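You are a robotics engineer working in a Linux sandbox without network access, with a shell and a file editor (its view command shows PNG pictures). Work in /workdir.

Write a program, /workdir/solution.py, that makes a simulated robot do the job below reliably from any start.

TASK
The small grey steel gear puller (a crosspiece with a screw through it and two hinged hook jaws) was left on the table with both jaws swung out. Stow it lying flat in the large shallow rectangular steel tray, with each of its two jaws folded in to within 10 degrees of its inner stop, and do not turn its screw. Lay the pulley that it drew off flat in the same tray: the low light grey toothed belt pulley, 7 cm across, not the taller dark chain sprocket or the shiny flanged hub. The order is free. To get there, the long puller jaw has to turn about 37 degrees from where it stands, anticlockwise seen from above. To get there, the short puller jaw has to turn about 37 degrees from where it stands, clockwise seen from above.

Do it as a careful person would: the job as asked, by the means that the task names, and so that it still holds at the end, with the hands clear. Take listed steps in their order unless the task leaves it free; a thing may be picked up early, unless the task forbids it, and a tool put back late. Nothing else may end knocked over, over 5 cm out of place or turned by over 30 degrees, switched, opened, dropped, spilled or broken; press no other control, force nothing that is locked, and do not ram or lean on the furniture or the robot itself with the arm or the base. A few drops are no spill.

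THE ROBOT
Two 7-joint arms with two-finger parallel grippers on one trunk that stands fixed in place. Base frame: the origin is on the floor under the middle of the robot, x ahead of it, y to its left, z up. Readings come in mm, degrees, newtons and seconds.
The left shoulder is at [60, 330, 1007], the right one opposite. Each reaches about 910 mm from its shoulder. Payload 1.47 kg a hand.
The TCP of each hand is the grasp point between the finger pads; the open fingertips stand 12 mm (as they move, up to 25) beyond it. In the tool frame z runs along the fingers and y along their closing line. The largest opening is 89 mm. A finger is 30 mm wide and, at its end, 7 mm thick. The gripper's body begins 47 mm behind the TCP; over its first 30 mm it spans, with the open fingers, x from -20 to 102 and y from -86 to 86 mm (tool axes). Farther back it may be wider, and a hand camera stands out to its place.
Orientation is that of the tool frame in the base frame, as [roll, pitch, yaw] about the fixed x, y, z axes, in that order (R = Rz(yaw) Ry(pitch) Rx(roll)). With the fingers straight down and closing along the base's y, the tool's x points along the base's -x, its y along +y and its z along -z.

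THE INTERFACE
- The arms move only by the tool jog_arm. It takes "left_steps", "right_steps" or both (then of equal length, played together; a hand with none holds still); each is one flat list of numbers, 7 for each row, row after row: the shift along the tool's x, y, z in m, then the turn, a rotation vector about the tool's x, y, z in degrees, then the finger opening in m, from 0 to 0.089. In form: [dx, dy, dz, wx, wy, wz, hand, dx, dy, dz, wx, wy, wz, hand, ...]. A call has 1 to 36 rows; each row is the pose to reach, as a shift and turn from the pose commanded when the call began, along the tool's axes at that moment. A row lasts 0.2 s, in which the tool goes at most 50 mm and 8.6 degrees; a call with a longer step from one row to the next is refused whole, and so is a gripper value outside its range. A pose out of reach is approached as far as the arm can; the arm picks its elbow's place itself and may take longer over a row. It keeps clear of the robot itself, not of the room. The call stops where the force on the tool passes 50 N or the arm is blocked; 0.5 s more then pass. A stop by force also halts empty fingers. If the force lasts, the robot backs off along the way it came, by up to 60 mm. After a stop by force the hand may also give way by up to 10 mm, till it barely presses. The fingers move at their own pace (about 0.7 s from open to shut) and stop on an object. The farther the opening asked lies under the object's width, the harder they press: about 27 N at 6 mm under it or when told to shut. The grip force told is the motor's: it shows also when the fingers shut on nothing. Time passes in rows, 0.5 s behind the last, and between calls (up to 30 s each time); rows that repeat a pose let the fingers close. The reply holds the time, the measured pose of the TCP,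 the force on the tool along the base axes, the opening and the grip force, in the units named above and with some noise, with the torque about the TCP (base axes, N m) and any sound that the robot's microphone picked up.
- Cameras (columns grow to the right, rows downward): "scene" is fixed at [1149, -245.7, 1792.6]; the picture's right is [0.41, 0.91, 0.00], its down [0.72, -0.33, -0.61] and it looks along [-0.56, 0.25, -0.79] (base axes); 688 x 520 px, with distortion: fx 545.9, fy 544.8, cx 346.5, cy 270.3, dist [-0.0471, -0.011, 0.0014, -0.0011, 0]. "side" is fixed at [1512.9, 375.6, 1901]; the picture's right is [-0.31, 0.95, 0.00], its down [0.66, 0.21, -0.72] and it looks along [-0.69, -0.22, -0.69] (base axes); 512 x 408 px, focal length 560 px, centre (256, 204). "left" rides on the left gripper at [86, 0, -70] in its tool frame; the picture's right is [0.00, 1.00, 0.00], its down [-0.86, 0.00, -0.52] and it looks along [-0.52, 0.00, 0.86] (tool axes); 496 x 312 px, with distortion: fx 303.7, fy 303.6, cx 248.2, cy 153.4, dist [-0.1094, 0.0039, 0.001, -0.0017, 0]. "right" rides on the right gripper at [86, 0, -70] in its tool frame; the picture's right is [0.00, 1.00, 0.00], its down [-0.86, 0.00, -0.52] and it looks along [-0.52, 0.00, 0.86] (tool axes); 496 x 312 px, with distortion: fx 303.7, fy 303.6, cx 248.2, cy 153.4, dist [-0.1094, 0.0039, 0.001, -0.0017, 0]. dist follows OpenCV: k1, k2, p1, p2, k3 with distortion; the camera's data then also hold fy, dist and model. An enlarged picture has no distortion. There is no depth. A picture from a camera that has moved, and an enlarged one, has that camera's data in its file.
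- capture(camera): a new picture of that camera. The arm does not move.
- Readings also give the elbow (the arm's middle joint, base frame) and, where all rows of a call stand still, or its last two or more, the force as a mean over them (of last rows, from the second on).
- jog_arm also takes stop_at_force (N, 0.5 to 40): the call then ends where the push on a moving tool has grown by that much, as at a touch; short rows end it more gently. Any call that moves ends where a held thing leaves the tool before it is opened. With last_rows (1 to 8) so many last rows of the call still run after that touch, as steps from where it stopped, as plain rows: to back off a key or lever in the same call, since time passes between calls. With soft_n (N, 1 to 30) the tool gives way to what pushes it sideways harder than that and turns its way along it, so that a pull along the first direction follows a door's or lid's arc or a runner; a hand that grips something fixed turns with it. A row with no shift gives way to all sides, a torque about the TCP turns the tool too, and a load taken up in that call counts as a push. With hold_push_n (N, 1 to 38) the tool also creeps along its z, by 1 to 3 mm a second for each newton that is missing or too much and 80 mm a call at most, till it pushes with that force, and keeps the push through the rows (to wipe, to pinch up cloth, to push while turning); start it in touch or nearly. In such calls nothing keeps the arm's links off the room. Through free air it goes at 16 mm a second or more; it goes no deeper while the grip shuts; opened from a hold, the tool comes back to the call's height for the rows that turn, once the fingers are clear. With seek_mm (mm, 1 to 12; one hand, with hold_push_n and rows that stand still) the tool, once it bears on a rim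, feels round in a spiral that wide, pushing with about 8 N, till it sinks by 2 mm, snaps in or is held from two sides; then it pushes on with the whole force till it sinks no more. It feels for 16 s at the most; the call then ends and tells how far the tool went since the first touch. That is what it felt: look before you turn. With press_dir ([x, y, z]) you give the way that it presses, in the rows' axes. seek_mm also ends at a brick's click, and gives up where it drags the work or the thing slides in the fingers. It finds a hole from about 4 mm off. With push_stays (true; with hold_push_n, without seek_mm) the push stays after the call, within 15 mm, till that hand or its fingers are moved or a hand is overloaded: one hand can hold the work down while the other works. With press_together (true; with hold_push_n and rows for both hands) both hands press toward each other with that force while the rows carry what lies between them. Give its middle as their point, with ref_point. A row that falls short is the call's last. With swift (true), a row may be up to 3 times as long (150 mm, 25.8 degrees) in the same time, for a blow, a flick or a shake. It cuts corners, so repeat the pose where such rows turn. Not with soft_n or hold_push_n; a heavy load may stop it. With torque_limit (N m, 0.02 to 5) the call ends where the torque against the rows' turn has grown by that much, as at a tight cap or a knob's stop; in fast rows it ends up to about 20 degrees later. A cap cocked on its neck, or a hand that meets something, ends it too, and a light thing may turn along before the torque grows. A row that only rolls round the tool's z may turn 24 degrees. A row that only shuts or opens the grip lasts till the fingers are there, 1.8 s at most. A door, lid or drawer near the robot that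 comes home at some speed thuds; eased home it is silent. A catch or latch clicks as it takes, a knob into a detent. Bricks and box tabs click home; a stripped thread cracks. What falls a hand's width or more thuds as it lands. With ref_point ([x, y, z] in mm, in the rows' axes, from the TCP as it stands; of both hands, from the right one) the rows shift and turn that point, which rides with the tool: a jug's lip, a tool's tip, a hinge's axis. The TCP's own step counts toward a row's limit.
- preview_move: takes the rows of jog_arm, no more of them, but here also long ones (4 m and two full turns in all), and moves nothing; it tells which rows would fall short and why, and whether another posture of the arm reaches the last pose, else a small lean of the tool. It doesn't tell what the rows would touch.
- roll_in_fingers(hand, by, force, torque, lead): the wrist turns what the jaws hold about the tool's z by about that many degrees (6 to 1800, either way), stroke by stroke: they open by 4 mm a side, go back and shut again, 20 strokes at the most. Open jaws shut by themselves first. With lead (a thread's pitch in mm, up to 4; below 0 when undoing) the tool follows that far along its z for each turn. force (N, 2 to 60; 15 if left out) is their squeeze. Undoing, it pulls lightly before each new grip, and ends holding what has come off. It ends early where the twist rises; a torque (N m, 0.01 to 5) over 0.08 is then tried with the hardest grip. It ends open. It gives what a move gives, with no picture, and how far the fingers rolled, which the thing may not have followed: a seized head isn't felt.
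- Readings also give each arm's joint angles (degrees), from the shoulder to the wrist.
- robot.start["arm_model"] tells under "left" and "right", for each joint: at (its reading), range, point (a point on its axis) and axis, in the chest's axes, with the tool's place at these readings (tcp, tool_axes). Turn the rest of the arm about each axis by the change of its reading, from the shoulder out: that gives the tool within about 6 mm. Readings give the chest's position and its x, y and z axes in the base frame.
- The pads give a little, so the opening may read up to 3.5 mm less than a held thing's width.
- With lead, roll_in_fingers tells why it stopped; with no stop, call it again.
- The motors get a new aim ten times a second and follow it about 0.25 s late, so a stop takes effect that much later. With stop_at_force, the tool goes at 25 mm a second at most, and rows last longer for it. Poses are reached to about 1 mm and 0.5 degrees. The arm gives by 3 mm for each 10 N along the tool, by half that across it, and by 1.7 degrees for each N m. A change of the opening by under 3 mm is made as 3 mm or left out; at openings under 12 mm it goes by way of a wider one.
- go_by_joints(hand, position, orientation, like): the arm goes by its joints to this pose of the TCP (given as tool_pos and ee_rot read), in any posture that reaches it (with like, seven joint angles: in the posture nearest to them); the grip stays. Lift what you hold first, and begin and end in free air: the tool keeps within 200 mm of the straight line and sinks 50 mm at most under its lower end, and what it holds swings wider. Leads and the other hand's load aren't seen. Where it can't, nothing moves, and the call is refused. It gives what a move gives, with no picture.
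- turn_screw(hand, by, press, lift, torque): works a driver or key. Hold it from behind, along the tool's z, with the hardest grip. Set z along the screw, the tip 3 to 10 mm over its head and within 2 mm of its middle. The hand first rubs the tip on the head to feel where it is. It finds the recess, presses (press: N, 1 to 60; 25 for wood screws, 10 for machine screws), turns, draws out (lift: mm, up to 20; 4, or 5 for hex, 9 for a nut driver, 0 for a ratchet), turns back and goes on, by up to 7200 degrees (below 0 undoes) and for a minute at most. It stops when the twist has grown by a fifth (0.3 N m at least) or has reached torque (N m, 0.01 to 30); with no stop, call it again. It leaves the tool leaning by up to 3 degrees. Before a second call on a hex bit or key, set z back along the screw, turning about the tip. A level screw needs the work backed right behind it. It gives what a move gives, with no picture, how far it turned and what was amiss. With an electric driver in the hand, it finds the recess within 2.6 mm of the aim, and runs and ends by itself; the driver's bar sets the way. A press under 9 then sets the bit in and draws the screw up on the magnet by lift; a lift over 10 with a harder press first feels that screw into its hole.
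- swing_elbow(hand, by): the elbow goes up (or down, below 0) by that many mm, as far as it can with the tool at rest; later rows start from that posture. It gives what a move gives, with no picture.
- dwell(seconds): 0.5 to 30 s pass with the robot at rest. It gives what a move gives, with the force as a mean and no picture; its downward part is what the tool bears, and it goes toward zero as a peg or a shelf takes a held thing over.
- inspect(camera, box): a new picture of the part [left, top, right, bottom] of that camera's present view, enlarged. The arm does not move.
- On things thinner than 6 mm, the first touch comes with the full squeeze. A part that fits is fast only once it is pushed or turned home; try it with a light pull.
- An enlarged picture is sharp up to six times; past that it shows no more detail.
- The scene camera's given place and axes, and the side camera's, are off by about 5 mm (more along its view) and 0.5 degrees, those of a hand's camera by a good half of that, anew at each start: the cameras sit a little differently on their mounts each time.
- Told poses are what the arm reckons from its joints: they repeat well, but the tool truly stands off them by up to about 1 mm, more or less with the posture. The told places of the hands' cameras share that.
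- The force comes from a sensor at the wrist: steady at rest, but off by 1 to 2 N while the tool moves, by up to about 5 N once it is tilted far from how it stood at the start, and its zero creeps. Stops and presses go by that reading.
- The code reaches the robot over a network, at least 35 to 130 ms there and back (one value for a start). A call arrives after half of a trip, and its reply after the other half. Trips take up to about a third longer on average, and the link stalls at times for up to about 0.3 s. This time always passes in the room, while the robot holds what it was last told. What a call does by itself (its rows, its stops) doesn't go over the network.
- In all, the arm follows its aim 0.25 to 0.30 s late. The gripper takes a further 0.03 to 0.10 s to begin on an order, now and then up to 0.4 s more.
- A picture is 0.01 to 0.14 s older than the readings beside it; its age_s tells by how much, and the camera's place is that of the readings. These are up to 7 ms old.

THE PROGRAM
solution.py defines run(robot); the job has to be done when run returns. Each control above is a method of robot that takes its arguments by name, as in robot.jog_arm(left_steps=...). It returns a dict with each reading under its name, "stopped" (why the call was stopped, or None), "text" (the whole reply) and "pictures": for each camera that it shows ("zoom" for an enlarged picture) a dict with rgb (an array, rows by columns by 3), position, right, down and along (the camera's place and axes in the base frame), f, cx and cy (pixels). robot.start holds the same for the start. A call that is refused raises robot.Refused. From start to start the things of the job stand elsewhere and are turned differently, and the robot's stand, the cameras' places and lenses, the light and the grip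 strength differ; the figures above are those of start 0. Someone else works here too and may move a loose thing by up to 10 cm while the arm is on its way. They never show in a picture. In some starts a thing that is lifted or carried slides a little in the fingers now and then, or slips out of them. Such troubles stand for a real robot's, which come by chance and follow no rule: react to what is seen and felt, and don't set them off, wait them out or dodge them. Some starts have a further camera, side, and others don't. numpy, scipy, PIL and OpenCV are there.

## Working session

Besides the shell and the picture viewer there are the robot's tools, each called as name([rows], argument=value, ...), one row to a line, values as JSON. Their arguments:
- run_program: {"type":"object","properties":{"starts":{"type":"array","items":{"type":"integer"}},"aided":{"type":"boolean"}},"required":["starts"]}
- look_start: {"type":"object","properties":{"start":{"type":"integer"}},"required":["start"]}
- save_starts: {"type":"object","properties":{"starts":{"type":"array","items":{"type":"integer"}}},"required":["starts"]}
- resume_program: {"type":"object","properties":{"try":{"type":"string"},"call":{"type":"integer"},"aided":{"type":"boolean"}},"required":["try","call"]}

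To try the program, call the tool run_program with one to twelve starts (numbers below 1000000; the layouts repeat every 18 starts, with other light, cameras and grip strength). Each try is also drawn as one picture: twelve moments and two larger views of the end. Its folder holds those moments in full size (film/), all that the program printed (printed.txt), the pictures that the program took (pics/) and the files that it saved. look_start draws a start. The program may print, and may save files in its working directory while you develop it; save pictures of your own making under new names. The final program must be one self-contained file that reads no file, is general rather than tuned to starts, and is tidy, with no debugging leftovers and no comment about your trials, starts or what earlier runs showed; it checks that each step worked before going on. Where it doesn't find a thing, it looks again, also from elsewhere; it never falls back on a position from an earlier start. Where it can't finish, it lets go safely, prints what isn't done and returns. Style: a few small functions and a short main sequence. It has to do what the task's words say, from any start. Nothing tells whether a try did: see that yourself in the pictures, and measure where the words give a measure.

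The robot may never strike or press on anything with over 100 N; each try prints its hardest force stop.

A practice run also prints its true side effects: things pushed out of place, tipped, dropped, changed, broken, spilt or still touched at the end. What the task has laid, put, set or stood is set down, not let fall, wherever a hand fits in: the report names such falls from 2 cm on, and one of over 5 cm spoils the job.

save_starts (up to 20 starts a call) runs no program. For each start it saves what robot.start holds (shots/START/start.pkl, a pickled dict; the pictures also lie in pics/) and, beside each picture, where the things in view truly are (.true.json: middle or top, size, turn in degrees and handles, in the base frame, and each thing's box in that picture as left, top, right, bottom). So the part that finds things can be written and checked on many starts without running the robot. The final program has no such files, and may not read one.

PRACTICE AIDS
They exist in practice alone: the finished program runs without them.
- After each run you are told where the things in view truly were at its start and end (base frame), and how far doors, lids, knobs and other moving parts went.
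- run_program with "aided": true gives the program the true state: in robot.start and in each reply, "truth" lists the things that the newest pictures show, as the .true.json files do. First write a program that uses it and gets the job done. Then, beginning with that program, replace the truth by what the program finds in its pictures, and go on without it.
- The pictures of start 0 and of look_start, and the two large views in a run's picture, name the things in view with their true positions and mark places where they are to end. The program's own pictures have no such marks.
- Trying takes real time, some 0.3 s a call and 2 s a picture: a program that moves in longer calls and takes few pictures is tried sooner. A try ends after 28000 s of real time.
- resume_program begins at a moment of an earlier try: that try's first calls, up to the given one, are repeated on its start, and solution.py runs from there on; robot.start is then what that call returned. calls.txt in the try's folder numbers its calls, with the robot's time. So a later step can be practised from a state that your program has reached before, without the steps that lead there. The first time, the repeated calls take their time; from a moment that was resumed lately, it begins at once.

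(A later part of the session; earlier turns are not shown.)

```bash
cd /workdir; sed -n 420,790p dev/main.py
```

```text
            part = answers(complex(facing), float(dark))[max(k, 0):][:lifts]
            total[:len(part)] += part[:, row:row + size, column:column + size]
        lift, row, column = np.unravel_index(total.argmax(), total.shape)
        found.append((total.max() / len(points),
                      Pose(places[margin + row, margin + column], yaw, base + 5 * lift, tilt, outline)))
    return found


def outline_scorer(views, thing, near):
    """A function that tells, from 0 to 1, how well the outline of a pose near that one fits the views."""
    cell, level, half = thing.cell / 3, near.base + near.outline[:, 2].real.mean(), abs(thing.border()).max() + 35
    places = near.place + lattice(np.arange(-half, half, cell), np.arange(-half, half, cell))
    fields = [(view.place, view.height, *view.slopes(places, level, 1.0)) for view in views]

    def score(pose):
        (points, normals, heights), dark = posed(pose.outline, pose.yaw, pose.tilt), pose.outline[:, 3].real
        total = in_sight = 0
        for eye, eye_height, slope, seen in fields:
            cast = eye + (pose.place + points - eye) * (eye_height - level) / (eye_height - heights - pose.base)
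            cells = (cast - places[0, 0]) / cell
            across = ndimage.map_coordinates(slope, [cells.imag, cells.real], order=1) / normals
            total = total + (dark * across + (1 - dark) * across ** 2).real
            in_sight = in_sight + ndimage.map_coordinates(seen, [cells.imag, cells.real], order=0)
        least_in_sight = len(points) * (0.9 if len(views) > 1 else 0.1)
        return (total / np.maximum(in_sight, 1)).sum() / max(np.count_nonzero(in_sight), least_in_sight)
    return score


def refine(views, thing, rough, level=True):
    """The score and pose of a close fit from a rough pose. Unless level, the height and the tilt are fitted too."""
    score = outline_scorer(views, thing, rough)
    free = np.eye(6)[[True, True, not thing.is_round, not level, not level, not level]]

    def pose(change):
        x, y, yaw, base, tilt_x, tilt_y = change @ free
        tilt = complex(tilt_x, tilt_y)
        place = rough.place + complex(x, y) + 1j * np.radians(1) * tilt * rough.outline[:, 2].real.mean()
        return Pose(place, rough.yaw + yaw, rough.base + base, rough.tilt + tilt, rough.outline)

    change = np.zeros(len(free))
    for size in (1.5, -1.0):
        simplex = change + size * np.eye(len(free) + 1, len(free), -1) * (free @ [1, 1, 1, 2, 3, 3])
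        change = minimize(lambda x: -score(pose(x)), change, method='Nelder-Mead',
                          options={'initial_simplex': simplex, 'xatol': 0.1, 'fatol': 1e-3, 'maxfev': 300}).x
    return score(pose(change)), pose(change)


def sightings(views, thing, centres, others, tumbled):
    """The best fits (score, pose) of a thing around these places, best first; others maps what else is there."""
    found, roughs = [], []
    for centre in centres:
        found += search([view for view in views if abs(view.place - centre) < 450] or views, thing, centre, tumbled)
    for _, pose in sorted(found, key=lambda fit: -fit[0]):
        points, _, heights = posed(pose.outline, pose.yaw, pose.tilt)
        is_other = np.median(pose.base + heights - others[map_cells(pose.place + points)]) < 4
        if not is_other and sum(abs(pose.place - rough.place) < 25 for rough in roughs) < (3 if tumbled else 1):
            roughs.append(pose)
        if len(roughs) == (30 if tumbled else 4):
            break
    fits = [refine(sorted(views, key=lambda view: abs(view.place - rough.place))[:4], thing, rough, level=False)
            for rough in roughs]
    return sorted(fits, key=lambda fit: -fit[0])


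def measure_jaws(views, puller):
    score = outline_scorer(views, puller, puller.pose)
    angles = np.arange(JAW_STOP - 2, JAW_WIDEST + 2, 0.5)
    return [max(angles, key=lambda angle: score(puller.pose._replace(outline=puller.jaw_outline(index, angle))))
            for index in (0, 1)]


# ---------------------------------------------------------------- the arms

Load = namedtuple('Load', 'thing width underside origin')  # underside: in the tool frame; origin: where it was taken


class Arm:
    def __init__(self, robot, side):
        self.robot, self.side = robot, side
        model = robot.start['arm_model'][side]
        self.shoulder = np.add(model['point'][0], robot.start['chest position'])
        self.outward = np.sign(self.shoulder[1])
        self.mount, self.marks = np.zeros(6), []
        self.opening, self.load = OPEN, None
        self.read(robot.start)
        # Count the heading from the middle of the last joint's range, so that no turn crosses its ends.
        rough = self.bearing(flat(self.position)) + model['at'][6] * model['axis'][6][2]
        heading = rough + wrap(np.angle(flat(self.axes[:, 0]), deg=True) - rough)
        self.angles = np.array([heading, 0.0, 0.0])

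    def read(self, reply):
        self.position = np.array(reply[self.side + '_tool_pos'], float)
        self.axes = Rotation.from_euler('xyz', reply[self.side + '_ee_rot'], degrees=True).as_matrix()
        self.width = reply[self.side + '_grip_width']
        self.joints = reply[self.side + '_joint angles']

    def bearing(self, place):
        return np.angle(place - flat(self.shoulder), deg=True)

    def stretch(self, position, axes):
        """The least distance from shoulder to wrist with the tool at this pose."""
        to_wrist = position - WRIST_BACK * axes[:, 2] - self.shoulder
        along = to_wrist @ axes[:, 2]
        return np.hypot(along, np.sqrt(np.maximum((to_wrist ** 2).sum(-1) - along ** 2, 0)) - WRIST_OFFSET)

    def within_reach(self, position, axes):
        """These tool axes, leant away from the shoulder as far as it takes to reach the position."""
        hinge = vector(-1j * turn(self.bearing(flat(position))))
        nudge = Rotation.from_rotvec(0.5 * hinge, degrees=True).as_matrix()
        for _ in range(70):
            if self.stretch(position, axes) <= ARM_LENGTH:
                break
            axes = nudge @ axes
        return axes

    def row(self, position, axes, opening):
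        shift = self.axes.T @ (position - self.position) / 1000
        return [*shift, *Rotation.from_matrix(self.axes.T @ axes).as_rotvec(degrees=True), opening / 1000]

    def play(self, rows, **options):
        """Run rows; tell whether they were stopped."""
        reply = self.robot.jog_arm(**{self.side + '_steps': [float(x) for row in rows for x in row]}, **options)
        self.read(reply)
        return bool(reply['stopped'])

    def path(self, waypoints, stride):
        """Poses, one for each row, from the present pose through waypoints (x, y, z, heading, lean, roll)."""
        waypoints = np.vstack([[*self.position, *self.angles], waypoints])
        marks = np.cumsum([0, *np.linalg.norm(np.diff(waypoints, axis=0) * [1, 1, 1, 4, 4, 4], axis=1) + 1e-3])
        shares = np.linspace(0, 1, 300)
        points, wanted = np.hsplit(interp1d(marks / marks[-1], waypoints, axis=0)(shares), 2)
        turns = Rotation.from_matrix([self.within_reach(p, hand_axes(*a)) for p, a in zip(points, wanted)])
        offset = (Rotation.from_matrix(self.axes) * turns[0].inv()).as_rotvec()
        turns = Rotation.from_rotvec((1 - shares[:, None]) * offset) * turns
        effort = np.cumsum(np.maximum(np.linalg.norm(np.diff(points, axis=0), axis=1) / stride,
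                                      np.degrees((turns[1:] * turns[:-1].inv()).magnitude()) / 7))
        picks = 1 + np.searchsorted(effort, np.arange(0.5, effort[-1] - 0.1, 0.9))
        return [(points[k], turns[k].as_matrix(), wanted[k]) for k in (*picks.tolist(), len(points) - 1)]

    def follow(self, waypoints, touch=None):
        """Go through waypoints. With touch, stop at that force and tell whether it came to that."""
        path = self.path(waypoints, 5 if touch else 30 if self.load else 45)
        for first in range(0, len(path), 30):
            part = path[first:first + 30]
            stopped = self.play([self.row(p, axes, self.opening) for p, axes, _ in part + part[-1:]],
                                **({'stop_at_force': touch} if touch else {}))
            self.angles = min(part, key=lambda pose: np.linalg.norm(pose[0] - self.position)
                              + 100 * np.linalg.norm(pose[1] - self.axes))[2]
            if self.load and self.width < self.load.width - 8:
                lost, self.load = self.load.thing, None
                lost.lay(lost.pose._replace(place=flat(self.position)))
                raise Trouble(f'the {lost.name} slipped out of the fingers')
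            if stopped and touch:
                return True
            if stopped or np.linalg.norm(self.position - part[-1][0]) > 8:
                raise Trouble(f'the {self.side} hand was held up on its way')
        return False

    def waypoint(self, position, angles=None):
        if angles is None:
            return np.array([*position, *self.angles])
        bearing = self.bearing(flat(position))
        return np.array([*position, bearing + wrap(angles[0] - bearing), *angles[1:]])

    def move(self, position, angles=None, touch=None):
        return self.follow([self.waypoint(position, angles)], touch)

    def raise_elbow(self):
        """Undo the elbow's sideways drift, which would in time run the shoulder to the end of its travel."""
        if abs(self.joints[2]) > 15:
            with suppress(self.robot.Refused):
                self.read(self.robot.swing_elbow(hand=self.side, by=150))

    def set_fingers(self, opening):
        self.opening = opening
        self.play([self.row(self.position, self.axes, opening)] * 4)

    def parts_in_view(self):
        """Corners of what hides the bench from the hand's own camera: the fingers and their load."""
        y, z = self.width / 2, fingertip(self.width)
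        profile = [(y - 4, z + 4), (y + 11, z + 4), (y - 4, z - 44), (y + 20, z - 32), (y + 28, z - 52)]
        parts = [[(x, side * across, along) for x in (-19, 19) for across, along in profile] for side in (-1, 1)]
        if self.load:
            parts.append(np.vstack([1.1 * self.load.underside - [0, 0, rise] for rise in (0, 30)]))
        return [self.position + np.array(part) @ self.axes.T for part in parts]

    def snap(self):
        return View(self.robot.capture(camera=self.side)['pictures'][self.side], self)

    def viewpoint(self, place, height, lean=CAMERA_LEAN, swivel=0.0):
        """The pose of the tool that puts its camera over a place."""
        angles = (self.bearing(place) + swivel, lean, 0.0)
        return xyz(place, height) - hand_axes(*angles) @ CAMERA, angles

    def rest_pose(self):
        return xyz(flat(self.shoulder) + 280, 300), (0.0, 0.0, 0.0)


# ---------------------------------------------------------------- the height map

def map_cells(places):
    cells = (places - MAP_CORNER) / MAP_CELL + 0.5 + 0.5j
    return (np.clip(cells.imag.astype(int), 0, MAP_SHAPE[0] - 1), np.clip(cells.real.astype(int), 0, MAP_SHAPE[1] - 1))


def map_patch(corners, margin=0):
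    """The cells of the map inside a polygon or within a margin of it."""
    polygon = np.column_stack(map_cells(np.array(corners))[::-1]).astype(np.int32)
    patch = cv2.fillPoly(np.zeros(MAP_SHAPE, np.uint8), [polygon], 1)
    return cv2.polylines(patch, [polygon], True, 1, 1 + int(2 * margin / MAP_CELL)) > 0


def depth_within(region):
    """How far each cell of the map lies inside a region, up to 250 mm."""
    cells = cv2.distanceTransform(region.astype(np.uint8), cv2.DIST_L2, 5)
    return (MAP_CELL * np.minimum(cells, 250 / MAP_CELL)).astype(np.uint8)


class HeightMap:
    """Votes of stereo pairs on where there is a surface and where there is air."""

    def __init__(self):
        self.surface, self.air = np.zeros((2, len(MAP_LEVELS), *MAP_SHAPE), np.uint8)

    def add(self, a, b):
        heights, corner, step = stereo(a, b)
        (top, bottom), (left, right) = map_cells(a.place + np.array([-330 - 330j, 330 + 330j]))
        first = MAP_CORNER + MAP_CELL * complex(left, top)
        for k, level in enumerate(MAP_LEVELS):
            spread = a.height / (a.height - level)
            gain, shift = MAP_CELL * spread / step, (a.place + (first - a.place) * spread - corner) / step
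            warp = np.array([[gain.real, -gain.imag, shift.real], [gain.imag, gain.real, shift.imag]])
            met = cv2.warpAffine(heights, warp, (int(right - left), int(bottom - top)), borderValue=np.nan,
                                 flags=cv2.WARP_INVERSE_MAP | cv2.INTER_NEAREST)
            self.surface[k, top:bottom, left:right] += abs(met - level) <= 4
            self.air[k, top:bottom, left:right] += met < level - 4

    def solid(self, k):
        solid = (self.surface[k] >= 2) & (self.surface[k] > self.air[k] // 2)
        _, labels, stats, _ = cv2.connectedComponentsWithStats(solid.astype(np.uint8))
        return solid & (stats[labels, cv2.CC_STAT_AREA] >= 20)

    def heights(self):
        heights = np.zeros(MAP_SHAPE, np.float32)
        for k, level in enumerate(MAP_LEVELS):
            heights[self.solid(k)] = level
        return heights

    def bench(self):
        """The bench top: the hull of the stretches in which a surface was seen at its height."""
        level = cv2.blur((self.solid(0) | self.solid(1)).astype(np.float32), (21, 21)) > 0.7
        bench = np.zeros(MAP_SHAPE, np.uint8)
        if level.any():
            cv2.fillConvexPoly(bench, cv2.convexHull(cv2.findNonZero(level.astype(np.uint8))), 1)
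        return bench > 0


class Room:
    """The level distance to the nearest obstacle, from any point over the bench."""

    def __init__(self, heights):
        self.gaps = np.array([depth_within(heights < max(level, LEAST_OBSTACLE)) for level in (*MAP_LEVELS, np.inf)])

    def gap(self, places, heights=0.0):
        levels = np.clip(np.asarray(heights) / 4 - 0.5, 0, len(MAP_LEVELS)).astype(int)
        return self.gaps[(levels, *map_cells(places))].astype(float)


# ---------------------------------------------------------------- looking around

class Workplace:
    """The arms and all that they have seen."""

    def __init__(self, robot):
        self.arms = [Arm(robot, 'right'), Arm(robot, 'left')]
        self.tray, self.puller, self.pulley = self.things = Tray(), Puller(), Pulley()
        self.surveys = 0
        self.failures = Counter()                       # of moves, by arm and grip
        self.bench = np.zeros(MAP_SHAPE, bool)
        self.clutter = np.zeros(MAP_SHAPE, np.float32)  # the heights of all but the things of the job that were found
        self.others = self.clutter                      # the same, as it was when all three were found

    def heights(self, without=None):
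        """The clutter as surveyed, with the things of the job where they were last seen."""
        heights = self.clutter.copy()
        for thing in self.things:
            if thing is not without and thing.place is not None:
                patch = thing.patch(thing.footprint)
                if thing is self.tray:
                    patch &= ~thing.patch(thing.floor)
                heights[patch] = np.maximum(heights[patch], thing.top() + 2)
        return heights

    def travel(self, arm, position, angles):
        """Bring an empty hand to a pose: up, across above all that is in the way, and down."""
        way = map_patch([flat(arm.position), flat(position)], 125)
        level = max(arm.position[2], position[2], BENCH_TOP + self.heights()[way].max() + 55)
        if level > arm.position[2] + 5:
            arm.move(np.append(arm.position[:2], level))
        arm.raise_elbow()
        arm.opening = OPEN
        arm.move(np.append(position[:2], level), angles)
        if level > position[2] + 1:
            arm.move(position)

    def carry(self, arm, position, angles):
        """Bring a load over a place, keeping low, over the bench, and off tall things as far as may be."""
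        ground = ndimage.maximum_filter(self.heights(without=arm.load.thing), 17)
        hazard = 10 + ndimage.maximum_filter(ground, 21) + 2 * np.maximum(80.0 - depth_within(self.bench), 0)
        sagging = arm.load.underside + 0.4 * abs(arm.load.underside[:, :1]) * [0, 0, 1]
        points = np.vstack([hand_points(arm.load.width), sagging])
        poses = np.linspace(arm.waypoint(arm.position), arm.waypoint(position, angles), 60)
        axes = [hand_axes(*pose[3:]) for pose in poses]

        def cost(places):
            strain = [max(arm.stretch(xyz(place, 120), turned) - ARM_LENGTH, 0) for place, turned in zip(places, axes)]
            return (hazard[map_cells(places)] + 2 * np.array(strain)).mean() * abs(np.diff(places)).sum()

        bow = 1j * flat(position - arm.position) * np.sin(np.linspace(0, np.pi, len(poses)))
        places = min((flat(poses) + share * bow for share in np.arange(-0.3, 0.31, 0.05)), key=cost)
        needed = np.zeros(len(places))
        for k, _ in product(range(len(places)), range(3)):
            body = points @ arm.within_reach(xyz(places[k], needed[k]), axes[k]).T
            needed[k] = max(needed[k], (ground[map_cells(places[k] + flat(body))] - body[:, 2]).max() + 18)
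        poses[:, :3] = xyz(places, (needed - 0.7 * abs(places[:, None] - places)).max(1))
        if poses[0, 2] > arm.position[2]:
            arm.move(poses[0, :3])
        arm.follow(poses[1:])

    def rest(self, but=None):
        for arm in self.arms:
            if arm is not but and np.linalg.norm(arm.position - arm.rest_pose()[0]) > 15:
                self.travel(arm, *arm.rest_pose())


def sweep(work, arm, heights, skew):
    """Take pictures on a fan around an arm's shoulder, outward as far as the bench goes, and map them."""
    work.rest(but=arm)
    views, rings = [], [(470, 22), (600, CAMERA_LEAN), (730, CAMERA_LEAN)]
    for fan in ([-26, -13, 0], [12], [24], [36], [48], [60]):
        stations = []
        for angle in fan:
            spoke = turn(arm.outward * (angle + skew))
            stations += [(flat(arm.shoulder) + radius * spoke, lean, 0) for radius, lean in rings]
            rings.reverse()
        if views:
            bench = heights.bench()
            stations = [station for station in stations if bench[map_cells(station[0])]]
        else:
            stations[3:3] = [(flat(arm.shoulder) + radius * turn(-20 * arm.outward), CAMERA_LEAN, swivel)
                             for radius, swivel in ((640, 55), (550, -55))]
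        pairs = []
        for place, lean, swivel in stations:
            work.travel(arm, *arm.viewpoint(place, 380, lean, swivel))
            view = arm.snap()
            pairs += [(view, other) for other in views if 80 < abs(view.place - other.place) < 170]
            views.append(view)
        if not pairs:
            break
        arm.marks += [(a, b, *common_marks(a, b)) for a, b in pairs]
        arm.mount[:] = fit_mount(arm.marks)
        for a, b in pairs:
            heights.add(a, b)
            heights.add(b, a)
    return views


def look_at(work, place, height, asides):
    """Pictures of a place by the nearer hand, from points that lie outward (real) or aside (imaginary) of it."""
    arm = min(work.arms, key=lambda arm: abs(place - flat(arm.shoulder)) - 200 * arm.mount.any())
    work.rest(but=arm)
```

```bash
cd /workdir; sed -n 790,1150p dev/main.py; cat dev/hook.py; cat dev/drop.py
```

```text
    work.rest(but=arm)
    distance, outward = abs(place - flat(arm.shoulder)), turn(arm.bearing(place))
    radius = np.clip(distance - 20, 460, 770)
    lean = CAMERA_LEAN + np.clip(np.degrees(np.arctan2(distance - 20 - radius, height)), -30, 20)
    views = []
    for aside in asides:
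        work.travel(arm, *arm.viewpoint(flat(arm.shoulder) + (radius + aside) * outward, height, lean))
        views.append(arm.snap())
    return views


def look_for(work, thing, near, again=True):
    """Look at a place from two sides, or from four if need be; tell whether the thing is there or close by."""
    views = look_at(work, near, thing.view_height, (-45j, 45j))
    fits = sightings(views, thing, [near], work.others, tumbled=False)
    if thing is not work.tray and not (fits and fits[0][0] > thing.least_score and abs(fits[0][1].tilt) < LEAST_TILT):
        views += look_at(work, near, thing.view_height, (45, -45))
        fits = sightings(views, thing, [near], work.others, tumbled=thing.was_lifted)
    if not fits:
        return False
    score, pose = fits[0]
    if again and abs(pose.place - near) > 45 and score > 0.75 * thing.least_score:
        return look_for(work, thing, pose.place, again=False)
    if score < thing.least_score:
        return False
    in_tray = thing is not work.tray and work.tray.place is not None and work.tray.holds(pose.place)
    ground = TRAY_FLOOR if in_tray else 0.0
    if thing is work.tray or pose.base < ground + 7 and abs(pose.tilt) < LEAST_TILT:
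        _, pose = refine(views, thing, pose._replace(base=ground, tilt=0j))
    thing.lay(pose)
    if thing is work.puller:
        thing.jaws = measure_jaws(views, thing)
    return True


def find(work, thing, views):
    """Look for a thing where it was last seen, and then wherever these views show something like it."""
    if thing.place is not None and look_for(work, thing, thing.place):
        return True
    thing.place = None
    centres = [centre for centre in lattice(range(120, 1100, 240), range(-960, 961, 240)).ravel()
               if min(abs(view.place - centre) for view in views) < 250]
    return any(score > 0.75 * thing.least_score and look_for(work, thing, pose.place)
               for tumbled in sorted({False, thing.was_lifted})
               for score, pose in sightings(views, thing, centres, work.others, tumbled)[:5])


def survey(work):
    """Map the bench afresh, from other viewpoints each time, and find the things of the job on it."""
    heights = HeightMap()
    views = [view for arm in work.arms for view in sweep(work, arm, heights, (0, 4, -4)[work.surveys % 3])]
    work.clutter, work.bench = heights.heights(), heights.bench()
    work.surveys += 1
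    for thing in work.things:
        if find(work, thing, views):
            own = thing.cells_in(work.clutter)
            work.clutter[own] = np.minimum(work.clutter, work.others)[own]
    if all(thing.place is not None for thing in work.things):
        work.others = work.clutter


# ---------------------------------------------------------------- planning

Plan = namedtuple('Plan', 'cost arm grip yaw spot spot_yaw to_tray')
YAWS = np.arange(-180.0, 180.0, 10.0)


def squeeze_cost(gap):
    return np.where(gap < 2, np.inf, 60 / np.clip(gap, 2, 30))


def grip_pose(grip, place, yaw, base):
    return xyz(place + grip.place * turn(yaw), base + grip.height), (yaw + grip.heading, grip.lean, grip.roll)


def grip_costs(arm, room, grip, places, yaws, base):
    """How awkward a grip is on a thing at each yaw (rows) and place (columns); infinite where it can't be."""
    points = hand_points(grip.opening) @ hand_axes(grip.heading, grip.lean, grip.roll).T
    costs = np.full((len(yaws), len(places)), np.inf)
    for row, yaw in zip(costs, yaws):
        positions, angles = grip_pose(grip, places, yaw, base)
        stretch = arm.stretch(positions + [0, 0, 15], hand_axes(*angles))
        twist = abs(wrap(angles[0] - arm.bearing(flat(positions))))
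        able = (stretch < ARM_LENGTH) & (stretch > 200) & (twist < 150) & (base + grip.height + points[:, 2].min() > 0)
        gaps = room.gap(flat(positions[able])[:, None] + flat(points) * turn(yaw), base + grip.height + points[:, 2])
        row[able] = squeeze_cost(gaps.min(1)) + 0.15 * np.maximum(stretch[able] - 620, 0) + (twist[able] / 110) ** 2
    return costs + grip.cost


def lying_costs(room, thing, places):
    """How tight it is for a thing to lie at each yaw and place."""
    points = np.concatenate([thing.border(), thing.border() / 2, [0]])
    return np.array([2 * squeeze_cost(room.gap(places[:, None] + points * turn(yaw)).min(1) - 4) for yaw in YAWS])


def crossing_costs(arm, places):
    """How hard it is for an arm to bring a load to each place; far across the body its shoulder may not follow."""
    return 4 * np.maximum(-arm.outward * arm.bearing(places) - 30, 0)


def tray_spots(work, room, thing, arm):
    """Places in the tray and the cost of the thing's lying there: the puller towards one end, the pulley the other."""
    tray = work.tray
    places = tray.on_bench(lattice(np.arange(-60, 61, 10), np.arange(-100, 101, 10)).ravel())
    ends = sorted(tray.on_bench(np.array([-100j, 100j])), key=lambda end: abs(end - flat(arm.shoulder)))
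    costs = lying_costs(room, thing, places) + crossing_costs(arm, places)
    costs += 0.03 * abs(places - ends[thing is work.pulley])
    if thing is work.puller:
        costs += np.min([grip_costs(arm, room, grip, places, YAWS, TRAY_FLOOR) for grip in thing.fold_grips()], 0)
    return places, costs


def bench_spots(work, room, thing):
    """Free places of the bench top between the arms, and the cost of the thing's lying there."""
    places = lattice(np.arange(250, 900, 12), np.arange(-450, 450, 12)).ravel()
    inland = depth_within(work.bench)[map_cells(places)].astype(float)
    shared = np.all([abs(places - flat(arm.shoulder)) < 830 for arm in work.arms], 0)
    free = shared & (inland > 45) & (room.gap(places) > 35) & ~work.tray.holds(places)
    return places[free], lying_costs(room, thing, places[free]) + 0.05 * np.maximum(100 - inland[free], 0)


def cheapest(costs, places):
    if not costs.size:
        return np.inf, None, None
    row, column = np.unravel_index(costs.argmin(), costs.shape)
    return costs[row, column], places[column], YAWS[row]


def taking_cost(arm, room, grip, thing, yaw):
    return grip_costs(arm, room, tilted(grip, thing.tilt / turn(yaw)), np.array([thing.place]), [yaw], thing.base)[0, 0]


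def plan_move(work, thing):
    """The best next move of a thing: into the tray, or to a spot from which another grip takes it there."""
    room = Room(work.heights(without=thing))
    yaws = np.arange(-180.0, 180.0, 4.0) if thing.is_round else [thing.yaw]
    spots, lying = bench_spots(work, room, thing)
    plans, halfway, onward = [], [], np.full(lying.shape, np.inf)
    for arm in work.arms:
        goals, stowed = tray_spots(work, room, thing, arm)
        for grip in thing.grips:
            taking, yaw = min((taking_cost(arm, room, grip, thing, yaw), yaw) for yaw in yaws)
            taking += 2 * work.failures[arm, grip] ** 3
            stowing, *goal = cheapest(stowed + grip_costs(arm, room, grip, goals, YAWS, TRAY_FLOOR), goals)
            plans.append(Plan(taking + stowing, arm, grip, yaw, *goal, True))
            at_spots = grip_costs(arm, room, grip, spots, YAWS, 0.0)
            halfway.append((taking + at_spots + crossing_costs(arm, spots), arm, grip, yaw))
            onward = np.minimum(onward, (at_spots.min(0) if thing.is_round else at_spots) + stowing)
    for costs, arm, grip, yaw in halfway:
        cost, *spot = cheapest(costs + lying + onward, spots)
        plans.append(Plan(cost, arm, grip, yaw, *spot, False))
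    return min(plans, key=lambda plan: plan.cost)


def way_out(work, thing, plan):
    """The small level shift and turn that draw a thing away from close neighbours before it rises past them."""
    if thing.tilt or thing.base > TRAY_FLOOR:
        return 0j, 0.0
    room = Room(work.heights(without=thing))
    swings = 5 * np.sinh(np.linspace(-2.2, 2.2, 21))
    shifts = lattice(swings, swings).ravel()
    costs = 0.25 * np.hypot(abs(shifts), swings[:, None])
    least = np.minimum(room.gap(thing.on_bench(thing.contour()), LEAST_OBSTACLE + 6), 6)
    for share in (0.15, 0.3, 0.6, 1):
        places, own = thing.place + share * shifts, thing.contour() * turn(thing.yaw + share * swings)[:, None, None]
        gaps = room.gap(places[:, None] + own, LEAST_OBSTACLE + 6)
        costs += 2 * np.maximum(least - gaps, 0).max(2)
        costs += 0.1 * grip_costs(plan.arm, room, plan.grip, places, plan.yaw + share * swings, thing.base)
    costs += 0.7 * np.maximum(9 - gaps.min(2), 0) ** 2
    row, column = np.unravel_index(costs.argmin(), costs.shape)
    return shifts[column], swings[row]


def plan_fold(work):
    """The cost, arm and grip for closing the fingers over the ends of the puller's jaws."""
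    puller = work.puller
    room = Room(work.heights(without=puller))
    return min(((taking_cost(arm, room, grip, puller, puller.yaw), arm, grip)
                for arm in work.arms for grip in puller.fold_grips()), key=lambda choice: choice[0])


# ---------------------------------------------------------------- handling

def above(position, height):
    return position + [0, 0, height]


def check_place(arm, thing, tolerance):
    """See from close by that a thing still lies where it did, and tell its pose as seen from there."""
    view = arm.snap()
    score, pose = refine([view], thing, thing.pose)
    if score > 0.35 and abs(pose.place - thing.place) < tolerance:
        return pose
    points, _, heights = posed(thing.outline, thing.yaw, thing.tilt)
    out_of_sight = view.plan(thing.place + points[None], thing.base + heights)[1].mean() < 0.15
    if out_of_sight or abs(thing.missed_at - thing.place) < 3:  # or a proper look has found it there after all
        return thing.pose
    thing.missed_at = thing.place
    raise Trouble(f'the {thing.name} is no longer where it was')


def reach_down(work, arm, thing, grip, yaw):
    """Bring the open fingers down around a thing."""
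    work.rest(but=arm)
    grip, upward = tilted(grip, thing.tilt / turn(yaw)), 30 * attitude(0, thing.tilt)[:, 2]
    position, angles = grip_pose(grip, thing.place, yaw, thing.base)
    work.travel(arm, above(position + upward, 60), angles)
    seen = check_place(arm, thing, 6)
    position, angles = grip_pose(grip, seen.place, yaw + seen.yaw - thing.yaw, thing.base)
    arm.opening = grip.opening
    for stage in (position + upward, position):
        if arm.move(stage, angles, touch=7) and arm.position[2] > position[2] + 4:
            raise Trouble(f'the hand met something on its way down to the {thing.name}')
        check_place(arm, thing, 7)
    return position


def pick_up(work, thing, plan):
    arm, grip = plan.arm, plan.grip
    shift, swing = way_out(work, thing, plan)
    position = reach_down(work, arm, thing, grip, plan.yaw)
    arm.set_fingers(grip.width + 2)
    arm.set_fingers(grip.width - 14)
    if abs(arm.width - grip.width + 1) > 6:
        arm.set_fingers(grip.opening)
        raise Trouble(f'the fingers did not close on the {thing.name} as they should')
    thing.was_lifted = True
    underside = vector(thing.border() - grip.place, -grip.height) @ hand_axes(*grip[:3])
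    position = position + vector(shift + grip.place * turn(plan.yaw) * (turn(swing) - 1))
    angles = arm.angles + [swing, 0, 0]
    arm.load = Load(thing, grip.width, underside, (position, angles))
    if shift or swing:
        arm.move(above(position, 3), angles, touch=10)
    arm.move(above(position, 12), angles)


def let_go(arm):
    opening, arm.load = min(arm.load.width + 14, OPEN), None
    arm.set_fingers(opening)
    arm.move(above(arm.position, 50))


def set_down(work, thing, plan):
    """Carry the thing to its spot, lower it until it rests there, and let go."""
    arm, base = plan.arm, TRAY_FLOOR if plan.to_tray else 0.0
    position, angles = grip_pose(plan.grip, plan.spot, plan.spot_yaw, base)
    work.carry(arm, position, angles)
    if plan.to_tray:
        check_place(arm, work.tray, 12)
    if not arm.move(above(position, -12), touch=6):
        raise Trouble(f'the {thing.name} found nothing to rest on')
    if arm.position[2] > position[2] + 4:
        arm.move(above(position, -12), touch=10)  # rights a thing that has tilted in the fingers
    if arm.position[2] > position[2] + 14:
        raise Trouble(f'the {thing.name} met something on its way down')
    thing.lay(Pose(plan.spot, plan.spot_yaw, base, 0j, thing.outline))
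    let_go(arm)


def move_thing(work, thing, plan):
    try:
        pick_up(work, thing, plan)
        set_down(work, thing, plan)
    except Trouble:
        work.failures[plan.arm, plan.grip] += 1
        raise


def free_hands(work):
    """Put what a hand still holds back where it was taken from."""
    for arm in work.arms:
        if arm.load:
            position, angles = arm.load.origin
            work.carry(arm, position, angles)
            arm.move(above(position, -12), touch=6)
            let_go(arm)


def fold_jaws(work, arm, grip):
    """Close the fingers bit by bit over both jaws, with the fingertips kept just above the tray's floor."""
    puller = work.puller
    puller.goes += 1
    position = reach_down(work, arm, puller, grip, puller.yaw)
    openings = np.arange(OPEN - 4, grip.width - 1, -4)
    for first in range(0, len(openings), 2):
        arm.play([arm.row(above(position, fingertip(opening - 4) - fingertip(OPEN)), arm.axes, opening)
                  for opening in openings[first:first + 2]])
    arm.set_fingers(max(grip.width + 12, 45))
    arm.move(above(arm.position, 50))


# ---------------------------------------------------------------- the job

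def is_stowed(work, thing):
    return (work.tray.place is not None and thing.place is not None and thing.base == TRAY_FLOOR and not thing.tilt
            and work.tray.holds(thing.on_bench(thing.border())).all())


def still_to_do(work):
    jobs = [f'the {thing.name} does not lie flat in the tray'
            for thing in (work.puller, work.pulley) if not is_stowed(work, thing)]
    return jobs + ([] if work.puller.is_folded() else ["the puller's jaws are not folded in"])


def next_step(work):
    """Do the next step of the job, and tell which thing it has moved."""
    for thing in (work.puller, work.pulley):
        if thing.place is None or work.tray.place is None:
            continue
        if is_stowed(work, thing):
            if thing is work.pulley or thing.is_folded():
                continue
            cost, arm, grip = plan_fold(work)
            if np.isfinite(cost):
                fold_jaws(work, arm, grip)
                return thing
        plan = plan_move(work, thing)
        if np.isfinite(plan.cost):
            move_thing(work, thing, plan)
            return thing
    missing = [thing.name for thing in work.things if thing.place is None]
    raise Trouble(f'the {missing[0]} was not found' if missing else 'there is no clear way to the tray')


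def look_again(work, *things):
    for thing in things:
        if not look_for(work, thing, thing.place):
            raise Trouble(f'the {thing.name} is not where it should be')


def attempt(work):
    """Take stock of the bench, then work step by step, looking at the outcome of each and at last of all."""
    free_hands(work)
    survey(work)
    for _ in range(MOST_STEPS):
        if not still_to_do(work):
            return
        look_again(work, next_step(work))
        if not still_to_do(work):
            look_again(work, *work.things)
    raise Trouble('the steps do not lead to the end')


def run(robot):
    work = Workplace(robot)
    for _ in range(MOST_ATTEMPTS):
        try:
            attempt(work)
            break
        except (Trouble, robot.Refused) as trouble:
            print('Setback:', trouble)
    try:
        free_hands(work)
        work.rest()
    except (Trouble, robot.Refused) as trouble:
        print('Not done: the hands are not clear, as', trouble)
    for job in still_to_do(work):
        print('Not done:', job)


# ======== development hook
import pickle as _pk, time as _tm, builtins as _bi
_log = open('log.txt', 'w'); _T = {}; _views = []; _n = [0]; _t0 = _tm.time()
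np.set_printoptions(precision=2, suppress=True, linewidth=220, legacy='1.25')
def _f(x):
    if isinstance(x, (complex, np.complexfloating)): return f'({x.real:.1f},{x.imag:.1f})'
    if isinstance(x, (float, np.floating)): return f'{x:.2f}'
    if isinstance(x, Pose): return f'<{_f(x.place)} y{x.yaw:.1f} b{x.base:.1f} t({x.tilt.real:.0f},{x.tilt.imag:.0f}) n{len(x.outline)}>'
    if isinstance(x, Grip): return f'g({x.heading:.0f} l{x.lean:.0f} r{x.roll:.0f} h{x.height:.0f})'
    if isinstance(x, np.ndarray) and x.size > 8: return ''
    if isinstance(x, Arm): return x.side
    if isinstance(x, Thing): return x.name
    if isinstance(x, View): return f'v{x.idx}'
    if isinstance(x, (Workplace, HeightMap, Room)): return ''
    if isinstance(x, (list, tuple)): return '[' + ' '.join(map(_f, x[:8])) + ']'
    return str(x)
def _say(*a):
    _bi.print(f'{_tm.time()-_t0:4.0f}s #{_n[0]}', *map(_f, a), file=_log, flush=True)
def print(*a):
    _bi.print(f'#{_n[0]}', *a); _say('!!', *a)
def _tr():
    g = _T.get; o = ''
    for n, k in (('two-jaw gear puller', 'puller'), ('toothed timing pulley', 'pulley'), ('stainless drip tray', 'tray')):
        if g(n): o += f" {k} {[int(v) for v in g(n)['centre']]} y{g(n)['yaw']:.0f} t{g(n)['tilt']}"
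    return o + ' jaws/screw ' + str([g(n, {}).get('now') for n in ('long puller jaw', 'short puller jaw', 'puller forcing screw')])
class _Rob:
    def __init__(s, r): s.r = r; s.start = r.start; s.Refused = r.Refused; s.last = ''; s.note(r.start)
    def note(s, rep):
        for t in rep.get('truth', []): _T[t['name']] = t
        if _T and _tr() != s.last: s.last = _tr(); _say('   TRUE', s.last)
    def __getattr__(s, name):
        def call(**kw):
            _n[0] += 1
            try: rep = getattr(s.r, name)(**kw)
            except s.Refused as e: _say('REFUSED', name, str(e)); raise
            if name == 'swing_elbow': _say('     jog elbow', kw['hand'], rep['t'], rep[kw['hand']+'_tool_pos'], 'q', str([round(q) for q in rep[kw['hand']+'_joint angles']]), str(rep['stopped']))
            if name == 'jog_arm':
                side = 'left' if 'left_steps' in kw else 'right'
                odd = [l for l in rep['text'].split('\n') if not l.startswith(('left_', 'right_', 'chest', 't:')) and 'joints allow' not in l and 'mean' not in l]
                _say('     jog', side[0], len(kw[side+'_steps'])//7, kw.get('stop_at_force', ''), 't', rep['t'], rep[side+'_tool_pos'], rep[side+'_ee_rot'], 'w', rep[side+'_grip_width'], rep[side+'_grasp_force'], 'F', rep[side+'_wrist_force'], 'q', str([round(q) for q in rep[side+'_joint angles']]), *(['ODD', str(odd)] if odd else []))
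            s.note(rep)
            return rep
        return call
def _wrapf(name, pre=False):
    f = globals().get(name)
    if f is None: return
    def g(*a, **k):
        if pre: _say('>', name, *a[1:2])
        r = f(*a, **k)
        if not pre: _say(name, *([sum(len(m[2]) for m in a[0])] if name == 'fit_mount' else [a[0][-1], len(a[0]), a[1], 'T' * bool(k.get('tumbled', a[-1] is True))] if name == 'sightings' else [] if name in ('way_out', 'measure_jaws') else a), '->', r)
        return r
    globals()[name] = g
for _x in ('sightings', 'measure_jaws', 'plan_move', 'plan_fold', 'fit_mount', 'way_out', 'look_for'): _wrapf(_x)
for _x in ('survey', 'pick_up', 'set_down', 'fold_jaws', 'recover'): _wrapf(_x, True)
_rf = refine
def refine(views, *a, **k):
    r = _rf(views, *a, **k)
    if len(views) == 1: _say('refine1', views, a[0], r[0], r[1].place - a[1].place, r[1].yaw - a[1].yaw)
    return r
_vi = View.__init__
def _vinit(s, pic, arm):
    _vi(s, pic, arm); s.idx = len(_views); s.side = arm.side; s.truth = dict(_T); s.call = _n[0]; _views.append(s)
View.__init__ = _vinit
_W = []; _wi = Workplace.__init__
def _winit(s, r): _wi(s, r); _W.append(s)
Workplace.__init__ = _winit
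_run = run
def run(robot):
    try: _run(_Rob(robot))
    finally:
        _pk.dump(dict(views=[v.__dict__ for v in _views], clutter=_W[0].clutter.astype(np.uint8), others=_W[0].others.astype(np.uint8), bench=_W[0].bench, start={k: v for k, v in robot.start.items() if k != 'pictures'}), open('views.pkl', 'wb'))

# ======== drop practice
import random
_drop=[False]; _pl=Arm.play
def _play(s, rows, **o):
    if _drop[0] and s.load and len(rows) > 8 and not o:
        ys=[(s.position+s.axes@np.array(r[:3])*1000)[1] for r in rows]
        ok=[k for k,y in enumerate(ys) if -230+_Y[0]<y<70+_Y[0]] or list(range(len(rows)))
        k=random.choice(ok); _drop[0]=False
        rows=[list(r) for r in rows[:k+2]]
        for r in rows[k:]: r[6]=(s.load.thing.width+8)/1000
        _pl(s, rows); _pl(s,[s.row(s.position,s.axes,s.opening)]*8)
        return True
    return _pl(s, rows, **o)
Arm.play=_play; _Y=[0]
def _run(robot):
    work=Workplace(robot); look_again(work, work.things); random.seed(robot.start['left_tool_pos'][0]+SEED)
    _Y[0]=_T['polished stepped shaft']['centre'][1]-22
    for thing in [getattr(work,n) for n in ORDER]:
        for i in range(COUNT):
            plan=plan_move(work,thing)
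            if thing.place.imag<-100+_Y[0]:
                room=Room(work.heights(without=thing)); arm=work.arms[0]; spots,lying=bench_spots(work,room,thing)
                lying=lying+1000*(spots.imag<50+_Y[0]); c=[]
                for g in thing.grips:
                    tk,yaw=min((taking_cost(arm,room,g,thing,y)[0],y) for y in (np.arange(-180.,180,8) if thing.is_round else [thing.yaw]))
                    cost,*sp=cheapest(lying+grip_costs(arm,room,g,spots,YAWS,0.0),spots); c.append(Plan(tk+cost,arm,g,yaw,*sp,False))
                plan=min(c,key=lambda p:p.cost)
            try:
                _drop[0]=plan.arm.side=='right'
                pick_up(work,thing,plan); set_down(work,thing,plan)
            except Trouble as e: _say('!!',str(e))
            _drop[0]=False; ok=False
            for j in range(4):
                try:
                    free_hands(work)
                    if not look_for(work,thing,thing.place): _say('RESULT lost',_tr()); break
                    _say('RESULT',j,thing,thing.pose,getattr(thing,'jaws',''),_tr())
                    if not thing.tilt: ok=True; break
                    plan=plan_move(work,thing)
                    if not np.isfinite(plan.cost): _say('RESULT no plan'); break
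                    pick_up(work,thing,plan); set_down(work,thing,plan)
                except Trouble as e: _say('RESULT !!',str(e))
            if not ok: break
```

```bash
cd /workdir; cat sm.py mv.py q.py lg.sh; ls | head -50; python3 sm.py 015; python3 q.py 015
```

```text
# summary of runs: python3 sm.py 011
import re,sys,glob
for run in sorted(r for a in sys.argv[1:] for r in glob.glob(f'runs/{a}*')):
    L=open(run+'/log.txt').read(); o=run[5:]
    for n in ('tray','puller','pulley'):
        S=re.findall(r'sightings v\d+ \d+ '+n+r'  -> \[\[([\d.]+) <[^>]*>\](?: \[([\d.]+))?',L); R=re.findall(r'refine1 \S+ '+n+r' ([\d.]+)',L)
        o+=f" | {n} {min([a for a,b in S] or ['-'])}/{max([b for a,b in S] or ['-'])} c{min([r for r in R if float(r)>0] or ['-'])}"
    o+=' | '+' '.join(f'{n[-1]}{a[0].upper()}{float(c):.0f}(l{l}r{r})' for n,c,a,l,r in re.findall(r'plan_move +(\w+) -> \[(\S+) (\w+) g\(\S+ l(\S+) r(\S+)',L))
    T=re.findall(r'puller \[.*?\] y\S+ t(\d+) pulley \[.*?\] y\S+ t(\d+)',L)
    if T: o+=f' | tilt {max(int(a) for a,b in T)} {max(int(b) for a,b in T)}'
    print(o.replace(' 0.',' .').replace('/0.','/.').replace('c0.','c.'), L.split('\n')[-2].split()[0])
# what else moved: python3 mv.py RUN
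import sys; sys.path.insert(0,'/workdir/dev')
from ld import *
for run in sys.argv[1:]:
    d=load(run); last={}; print(run)
    for v in d['views']:
        for n,t in v.truth.items():
            if 'puller' in n or 'timing' in n or 'centre' not in t: continue
            c=np.array([*t['centre'],t.get('yaw',0)])
            if n in last and abs(c-last[n]).max()>1.5: print(f'  v{v.idx} #{v.call}',n,last[n],'->',c)
            if n not in last or abs(c-last[n]).max()>1.5: last[n]=c
# joint extremes per run
import re,sys,glob,numpy as np
for run in sorted(r for a in sys.argv[1:] for r in glob.glob(f'runs/{a}*')):
    L=open(run+'/log.txt').read(); o=run[5:].ljust(12)
    for s in 'lr':
        Q=np.array([eval(q) for q in re.findall(r'jog '+s+r' .* q (\[[^]]*\])',L)])
        o+=' | '+' '.join(f'{a}..{b}' for a,b in zip(Q.min(0),Q.max(0)))
    print(o)
#!/bin/bash
# short log of a run: lg.sh run [from] [to]
awk -v a=${2:-0} -v b=${3:-9999} '{n=substr($2,2)+0} n>=a && n<=b' runs/$1/log.txt | grep -vE ' jog |TRUE|look_for|fit_mount|> pick|> set' | sed -E -e 's/^ *([0-9]+)s //' -e 's/sightings /S /' -e 's/(-> \[\[[^]]*\] \[[0-9.]*).*/\1/' -e 's/ n[0-9]+>/>/' -e 's/[][]//g' -e 's/([0-9][0-9])\.[0-9]+/\1/g' -e 's/  +/ /g'| cut -c1-150
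__pycache__
dev
dr.py
jg.sh
lg.sh
mk.sh
mont.py
mv.py
pics
q.py
runs
shots
sm.py
solution.py
start0
tab.py
v
015_start21 | tray .83/.57 c.93 | puller .75/.57 c.55 | pulley .64/.36 c.83 | rR19(l0r0) yL40(l0r0) yR26(l0r0) | tilt 5 0 635s
015_start23 | tray .86/.54 c.93 | puller .75/.55 c.78 | pulley .65/.35 c.84 | rR24(l0r5) yR31(l38r0) | tilt 1 5 579s
015_start25 | tray .78/.70 c.57 | puller .79/.53 c.62 | pulley .67/.42 c.66 | rL20(l-10r0) yL34(l38r0) | tilt 1 1 592s
015_start26 | tray .63/.49 c.71 | puller .68/.54 c.81 | pulley .68/.35 c.71 | rL28(l0r0) rR16(l0r0) yL58(l0r0) yR17(l0r0) | tilt 0 1 696s
015_start31 | tray .85/.51 c.94 | puller .81/.43 c.61 | pulley .74/.24 c.86 | rR18(l10r0) yR31(l22r0) | tilt 1 1 559s
015_start32 | tray .80/.53 c.86 | puller .78/.59 c.55 | pulley .71/.37 c.68 | rL29(l0r0) rR16(l0r0) yL46(l-10r0) yR21(l0r0) | tilt 1 1 691s
015_start33 | tray .85/.56 c.81 | puller .83/.48 c.78 | pulley .65/.28 c.81 | rR16(l0r0) yR28(l38r0) yR29(l38r0) | tilt 1 1 768s
015_start35 | tray .76/.52 c.84 | puller .78/.50 c.80 | pulley .71/.36 c.82 | rL41(l0r10) rR16(l0r0) yL45(l15r0) yR23(l0r0) | tilt 2 7 679s
015_start21  | -4..74 -35..24 -40..18 69..138 -25..30 33..99 -145..70 | -23..54 -36..58 -15..38 40..141 -30..26 34..99 -141..76
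015_start23  | 4..93 -35..24 -49..2 68..124 -25..30 34..102 -136..70 | -20..60 -38..68 -38..30 39..142 -46..27 35..99 -140..116
015_start25  | -46..31 -35..60 -29..21 41..139 -31..30 28..111 -163..142 | -18..19 -35..23 2..33 69..122 -30..23 47..98 -69..76
015_start26  | 3..57 -39..46 -35..10 43..138 -29..30 34..101 -142..71 | -35..28 -36..44 3..39 41..142 -30..27 34..100 -69..76
015_start31  | 4..68 -36..22 -26..9 74..131 -29..31 33..100 -136..71 | -25..28 -36..55 -20..32 41..143 -30..27 34..99 -70..76
015_start32  | -8..78 -44..41 -30..25 40..142 -34..30 34..105 -142..107 | -31..56 -36..53 -17..41 40..138 -31..26 34..99 -141..76
015_start33  | -12..38 -35..23 -31..20 73..139 -30..30 34..99 -76..72 | -61..36 -41..62 0..68 39..143 -30..38 5..99 -144..86
015_start35  | -6..39 -36..57 -19..26 40..138 -32..30 34..100 -158..73 | -28..31 -36..52 -3..35 40..144 -30..28 34..99 -71..76
```

```bash
cd /workdir; ./lg.sh 015_start26 | grep -v refine1; echo; ./lg.sh 015_start25 | grep -v refine1; echo; ./lg.sh 015_start33 | grep -v refine1; python3 mv.py 015_start21 015_start23 015_start25 015_start26 015_start31 015_start32 015_start33 015_start35
```

```text
#0 > survey
#83 S v26 27 tray -> 0.63 <(594,-277) y-89 b-0.7 t(3,0)> 0.49
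#90 S v28 2 tray -> 0.92 <(588,-285) y-89 b-1.3 t(0,-1)> 0.39
#90 S v26 27 puller -> 0.68 <(665,115) y-55 b-1.3 t(5,-1)> 0.54
#97 S v30 2 puller -> 0.73 <(665,114) y-56 b0.7 t(1,-3)> 0.52
#97 measure_jaws -> 34 35
#97 S v26 27 pulley -> 0.68 <(712,227) y0.0 b-3.3 t(4,2)> 0.35
#102 S v32 2 pulley -> 0.79 <(712,227) y0.0 b-0.4 t(4,-2)>
#102 plan_move puller -> 27 left g(0 l0 r0 h26) -56 (526,102) 10 False
#102 way_out -> (17,3.5) 22
#123 S v37 2 puller -> 0.84 <(524,100) y10 b-1.1 t(1,4)> 0.40
#123 measure_jaws -> 34 37
#123 plan_move puller -> 16 right g(0 l0 r0 h26) 9.91 (558,-295) 30 True
#123 way_out -> (0.0,0.0) 0.00
#148 S v43 2 puller -> 0.86 <(559,-295) y29 b3.8 t(-2,1)> 0.32
#148 measure_jaws -> 34 36
#148 plan_fold -> 2.97 right g(-5 l0 r0 h14)
#148 > fold_jaws right
#170 S v48 2 puller -> 0.88 <(552,-296) y29 b3.5 t(-1,1)> 0.33
#170 measure_jaws -> -4.50 -2.50
#170 plan_move pulley -> 58 left g(0 l0 r0 h21) -132 (538,102) -70 False
#170 way_out -> (5.0,-8.7) -3.54
#196 S v53 2 pulley -> 0.70 <(537,101) y0.0 b0.5 t(3,3)>
#196 plan_move pulley -> 17 right g(0 l0 r0 h21) 68 (668,-255) 30 True
#196 way_out -> (0.0,0.0) 0.00
#222 S v59 2 pulley -> 0.73 <(667,-254) y0.0 b4.5 t(2,4)>
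#229 S v61 2 tray -> 0.93 <(588,-285) y-90 b-1.5 t(0,-1)> 0.38
#236 S v63 2 puller -> 0.86 <(552,-296) y29 b4.7 t(-1,2)> 0.32
#236 measure_jaws -> -4.50 -2.50
#242 S v65 2 pulley -> 0.73 <(667,-253) y0.0 b4.1 t(3,5)>

#0 > survey
#103 S v33 34 tray -> 0.83 <(801,287) y52 b-12 t(-0,1)> 0.59
#109 S v35 2 tray -> 0.78 <(797,275) y52 b-5.4 t(-2,1)> 0.70
#109 S v33 34 puller -> 0.79 <(450,536) y17 b-1.4 t(-0,-0)> 0.37
#115 S v37 2 puller -> 0.81 <(449,536) y17 b-0.8 t(1,6)> 0.53
#115 measure_jaws -> 34 35
#115 S v33 34 pulley -> 0.79 <(370,441) y0.0 b-0.9 t(0,0)> 0.42
#120 S v39 2 pulley -> 0.80 <(369,441) y0.0 b-1.9 t(1,2)>
#120 plan_move puller -> 20 left g(0 l-10 r0 h29) 17 (765,282) 140 True
#120 way_out -> (-2.3,1.1) 1.11
#142 S v45 2 puller -> 0.86 <(765,281) y139 b2.6 t(-2,-1)> 0.31
#142 measure_jaws -> 34 35
#142 plan_fold -> 3.11 left g(175 l0 r0 h14)
#142 > fold_jaws left
#163 S v50 2 puller -> 0.87 <(766,279) y140 b2.6 t(-3,-1)> 0.32
#163 measure_jaws -> -4.50 -2.50
#163 plan_move pulley -> 34 left g(0 l38 r0 h27) -128 (883,256) 0.00 True
#163 way_out -> (0.0,0.0) 0.00
#185 S v56 2 pulley -> 0.67 <(884,255) y0.0 b1.3 t(-2,-2)>
#190 S v58 2 tray -> 0.79 <(796,274) y52 b-4.6 t(-1,-0)> 0.67
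#195 S v60 2 puller -> 0.86 <(766,280) y140 b3.8 t(-2,-1)> 0.30
#195 measure_jaws -> -5.00 -3.00
#200 S v62 2 pulley -> 0.69 <(883,255) y0.0 b2.2 t(-1,-1)>

#0 > survey
#86 S v26 27 tray -> 0.85 <(551,-223) y87 b-2.1 t(-0,0)> 0.56
#94 S v28 2 tray -> 0.89 <(551,-223) y87 b-2.2 t(-0,-1)> 0.39
#94 S v26 27 puller -> 0.83 <(479,192) y-19 b-0.5 t(-0,1)> 0.48
#101 S v30 2 puller -> 0.87 <(478,193) y-19 b-3.5 t(3,4)> 0.25
#101 measure_jaws -> 32 35
#101 S v26 27 pulley -> 0.75 <(706,204) y0.0 b-0.9 t(1,-1)> 0.28
#106 S v32 2 pulley -> 0.81 <(707,204) y0.0 b-0.5 t(2,-4)>
#106 plan_move puller -> 15 right g(0 l0 r0 h26) -19 (521,-231) 20 True
#106 way_out -> (0.0,3.5) 3.54
#132 S v38 2 puller -> 0.87 <(522,-231) y19 b3.4 t(0,1)> 0.40
#132 measure_jaws -> 32 36
#132 plan_fold -> 2.80 right g(-5 l0 r0 h14)
#132 > fold_jaws right
#156 S v43 2 puller -> 0.87 <(520,-230) y22 b4.3 t(1,1)> 0.35
#156 measure_jaws -> -4.50 -2.50
#156 plan_move pulley -> 27 right g(0 l38 r0 h27) 44 (633,-185) 40 True
#156 way_out -> (0.0,0.0) 0.00
#162 !! Setback: the pulley is no longer where it was
#162 > survey
#248 S v73 2 tray -> 0.89 <(551,-223) y87 b-2.1 t(0,-1)> 0.39
#253 S v75 2 puller -> 0.88 <(519,-230) y22 b4.5 t(1,2)> 0.30
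#253 measure_jaws -> -4.50 -3.00
#261 S v77 2 pulley -> 0.76 <(650,231) y0.0 b0.1 t(2,-2)>
#266 S v79 2 pulley -> 0.76 <(648,231) y0.0 b0.8 t(1,4)>
#266 plan_move pulley -> 29 right g(0 l38 r0 h27) 72 (633,-186) 40 True
#266 way_out -> (0.0,0.0) 0.00
#291 S v85 2 pulley -> 0.65 <(635,-185) y0.0 b5.1 t(3,-3)>
#298 S v87 2 tray -> 0.91 <(551,-223) y88 b-1.9 t(-0,-1)> 0.52
#304 S v89 2 puller -> 0.88 <(520,-230) y22 b4.3 t(2,2)> 0.41
#304 measure_jaws -> -5.00 -2.50
#309 S v91 2 pulley -> 0.66 <(634,-185) y0.0 b4.5 t(3,-2)>
015_start21
015_start23
015_start25
015_start26
015_start31
015_start32
015_start33
015_start35
```

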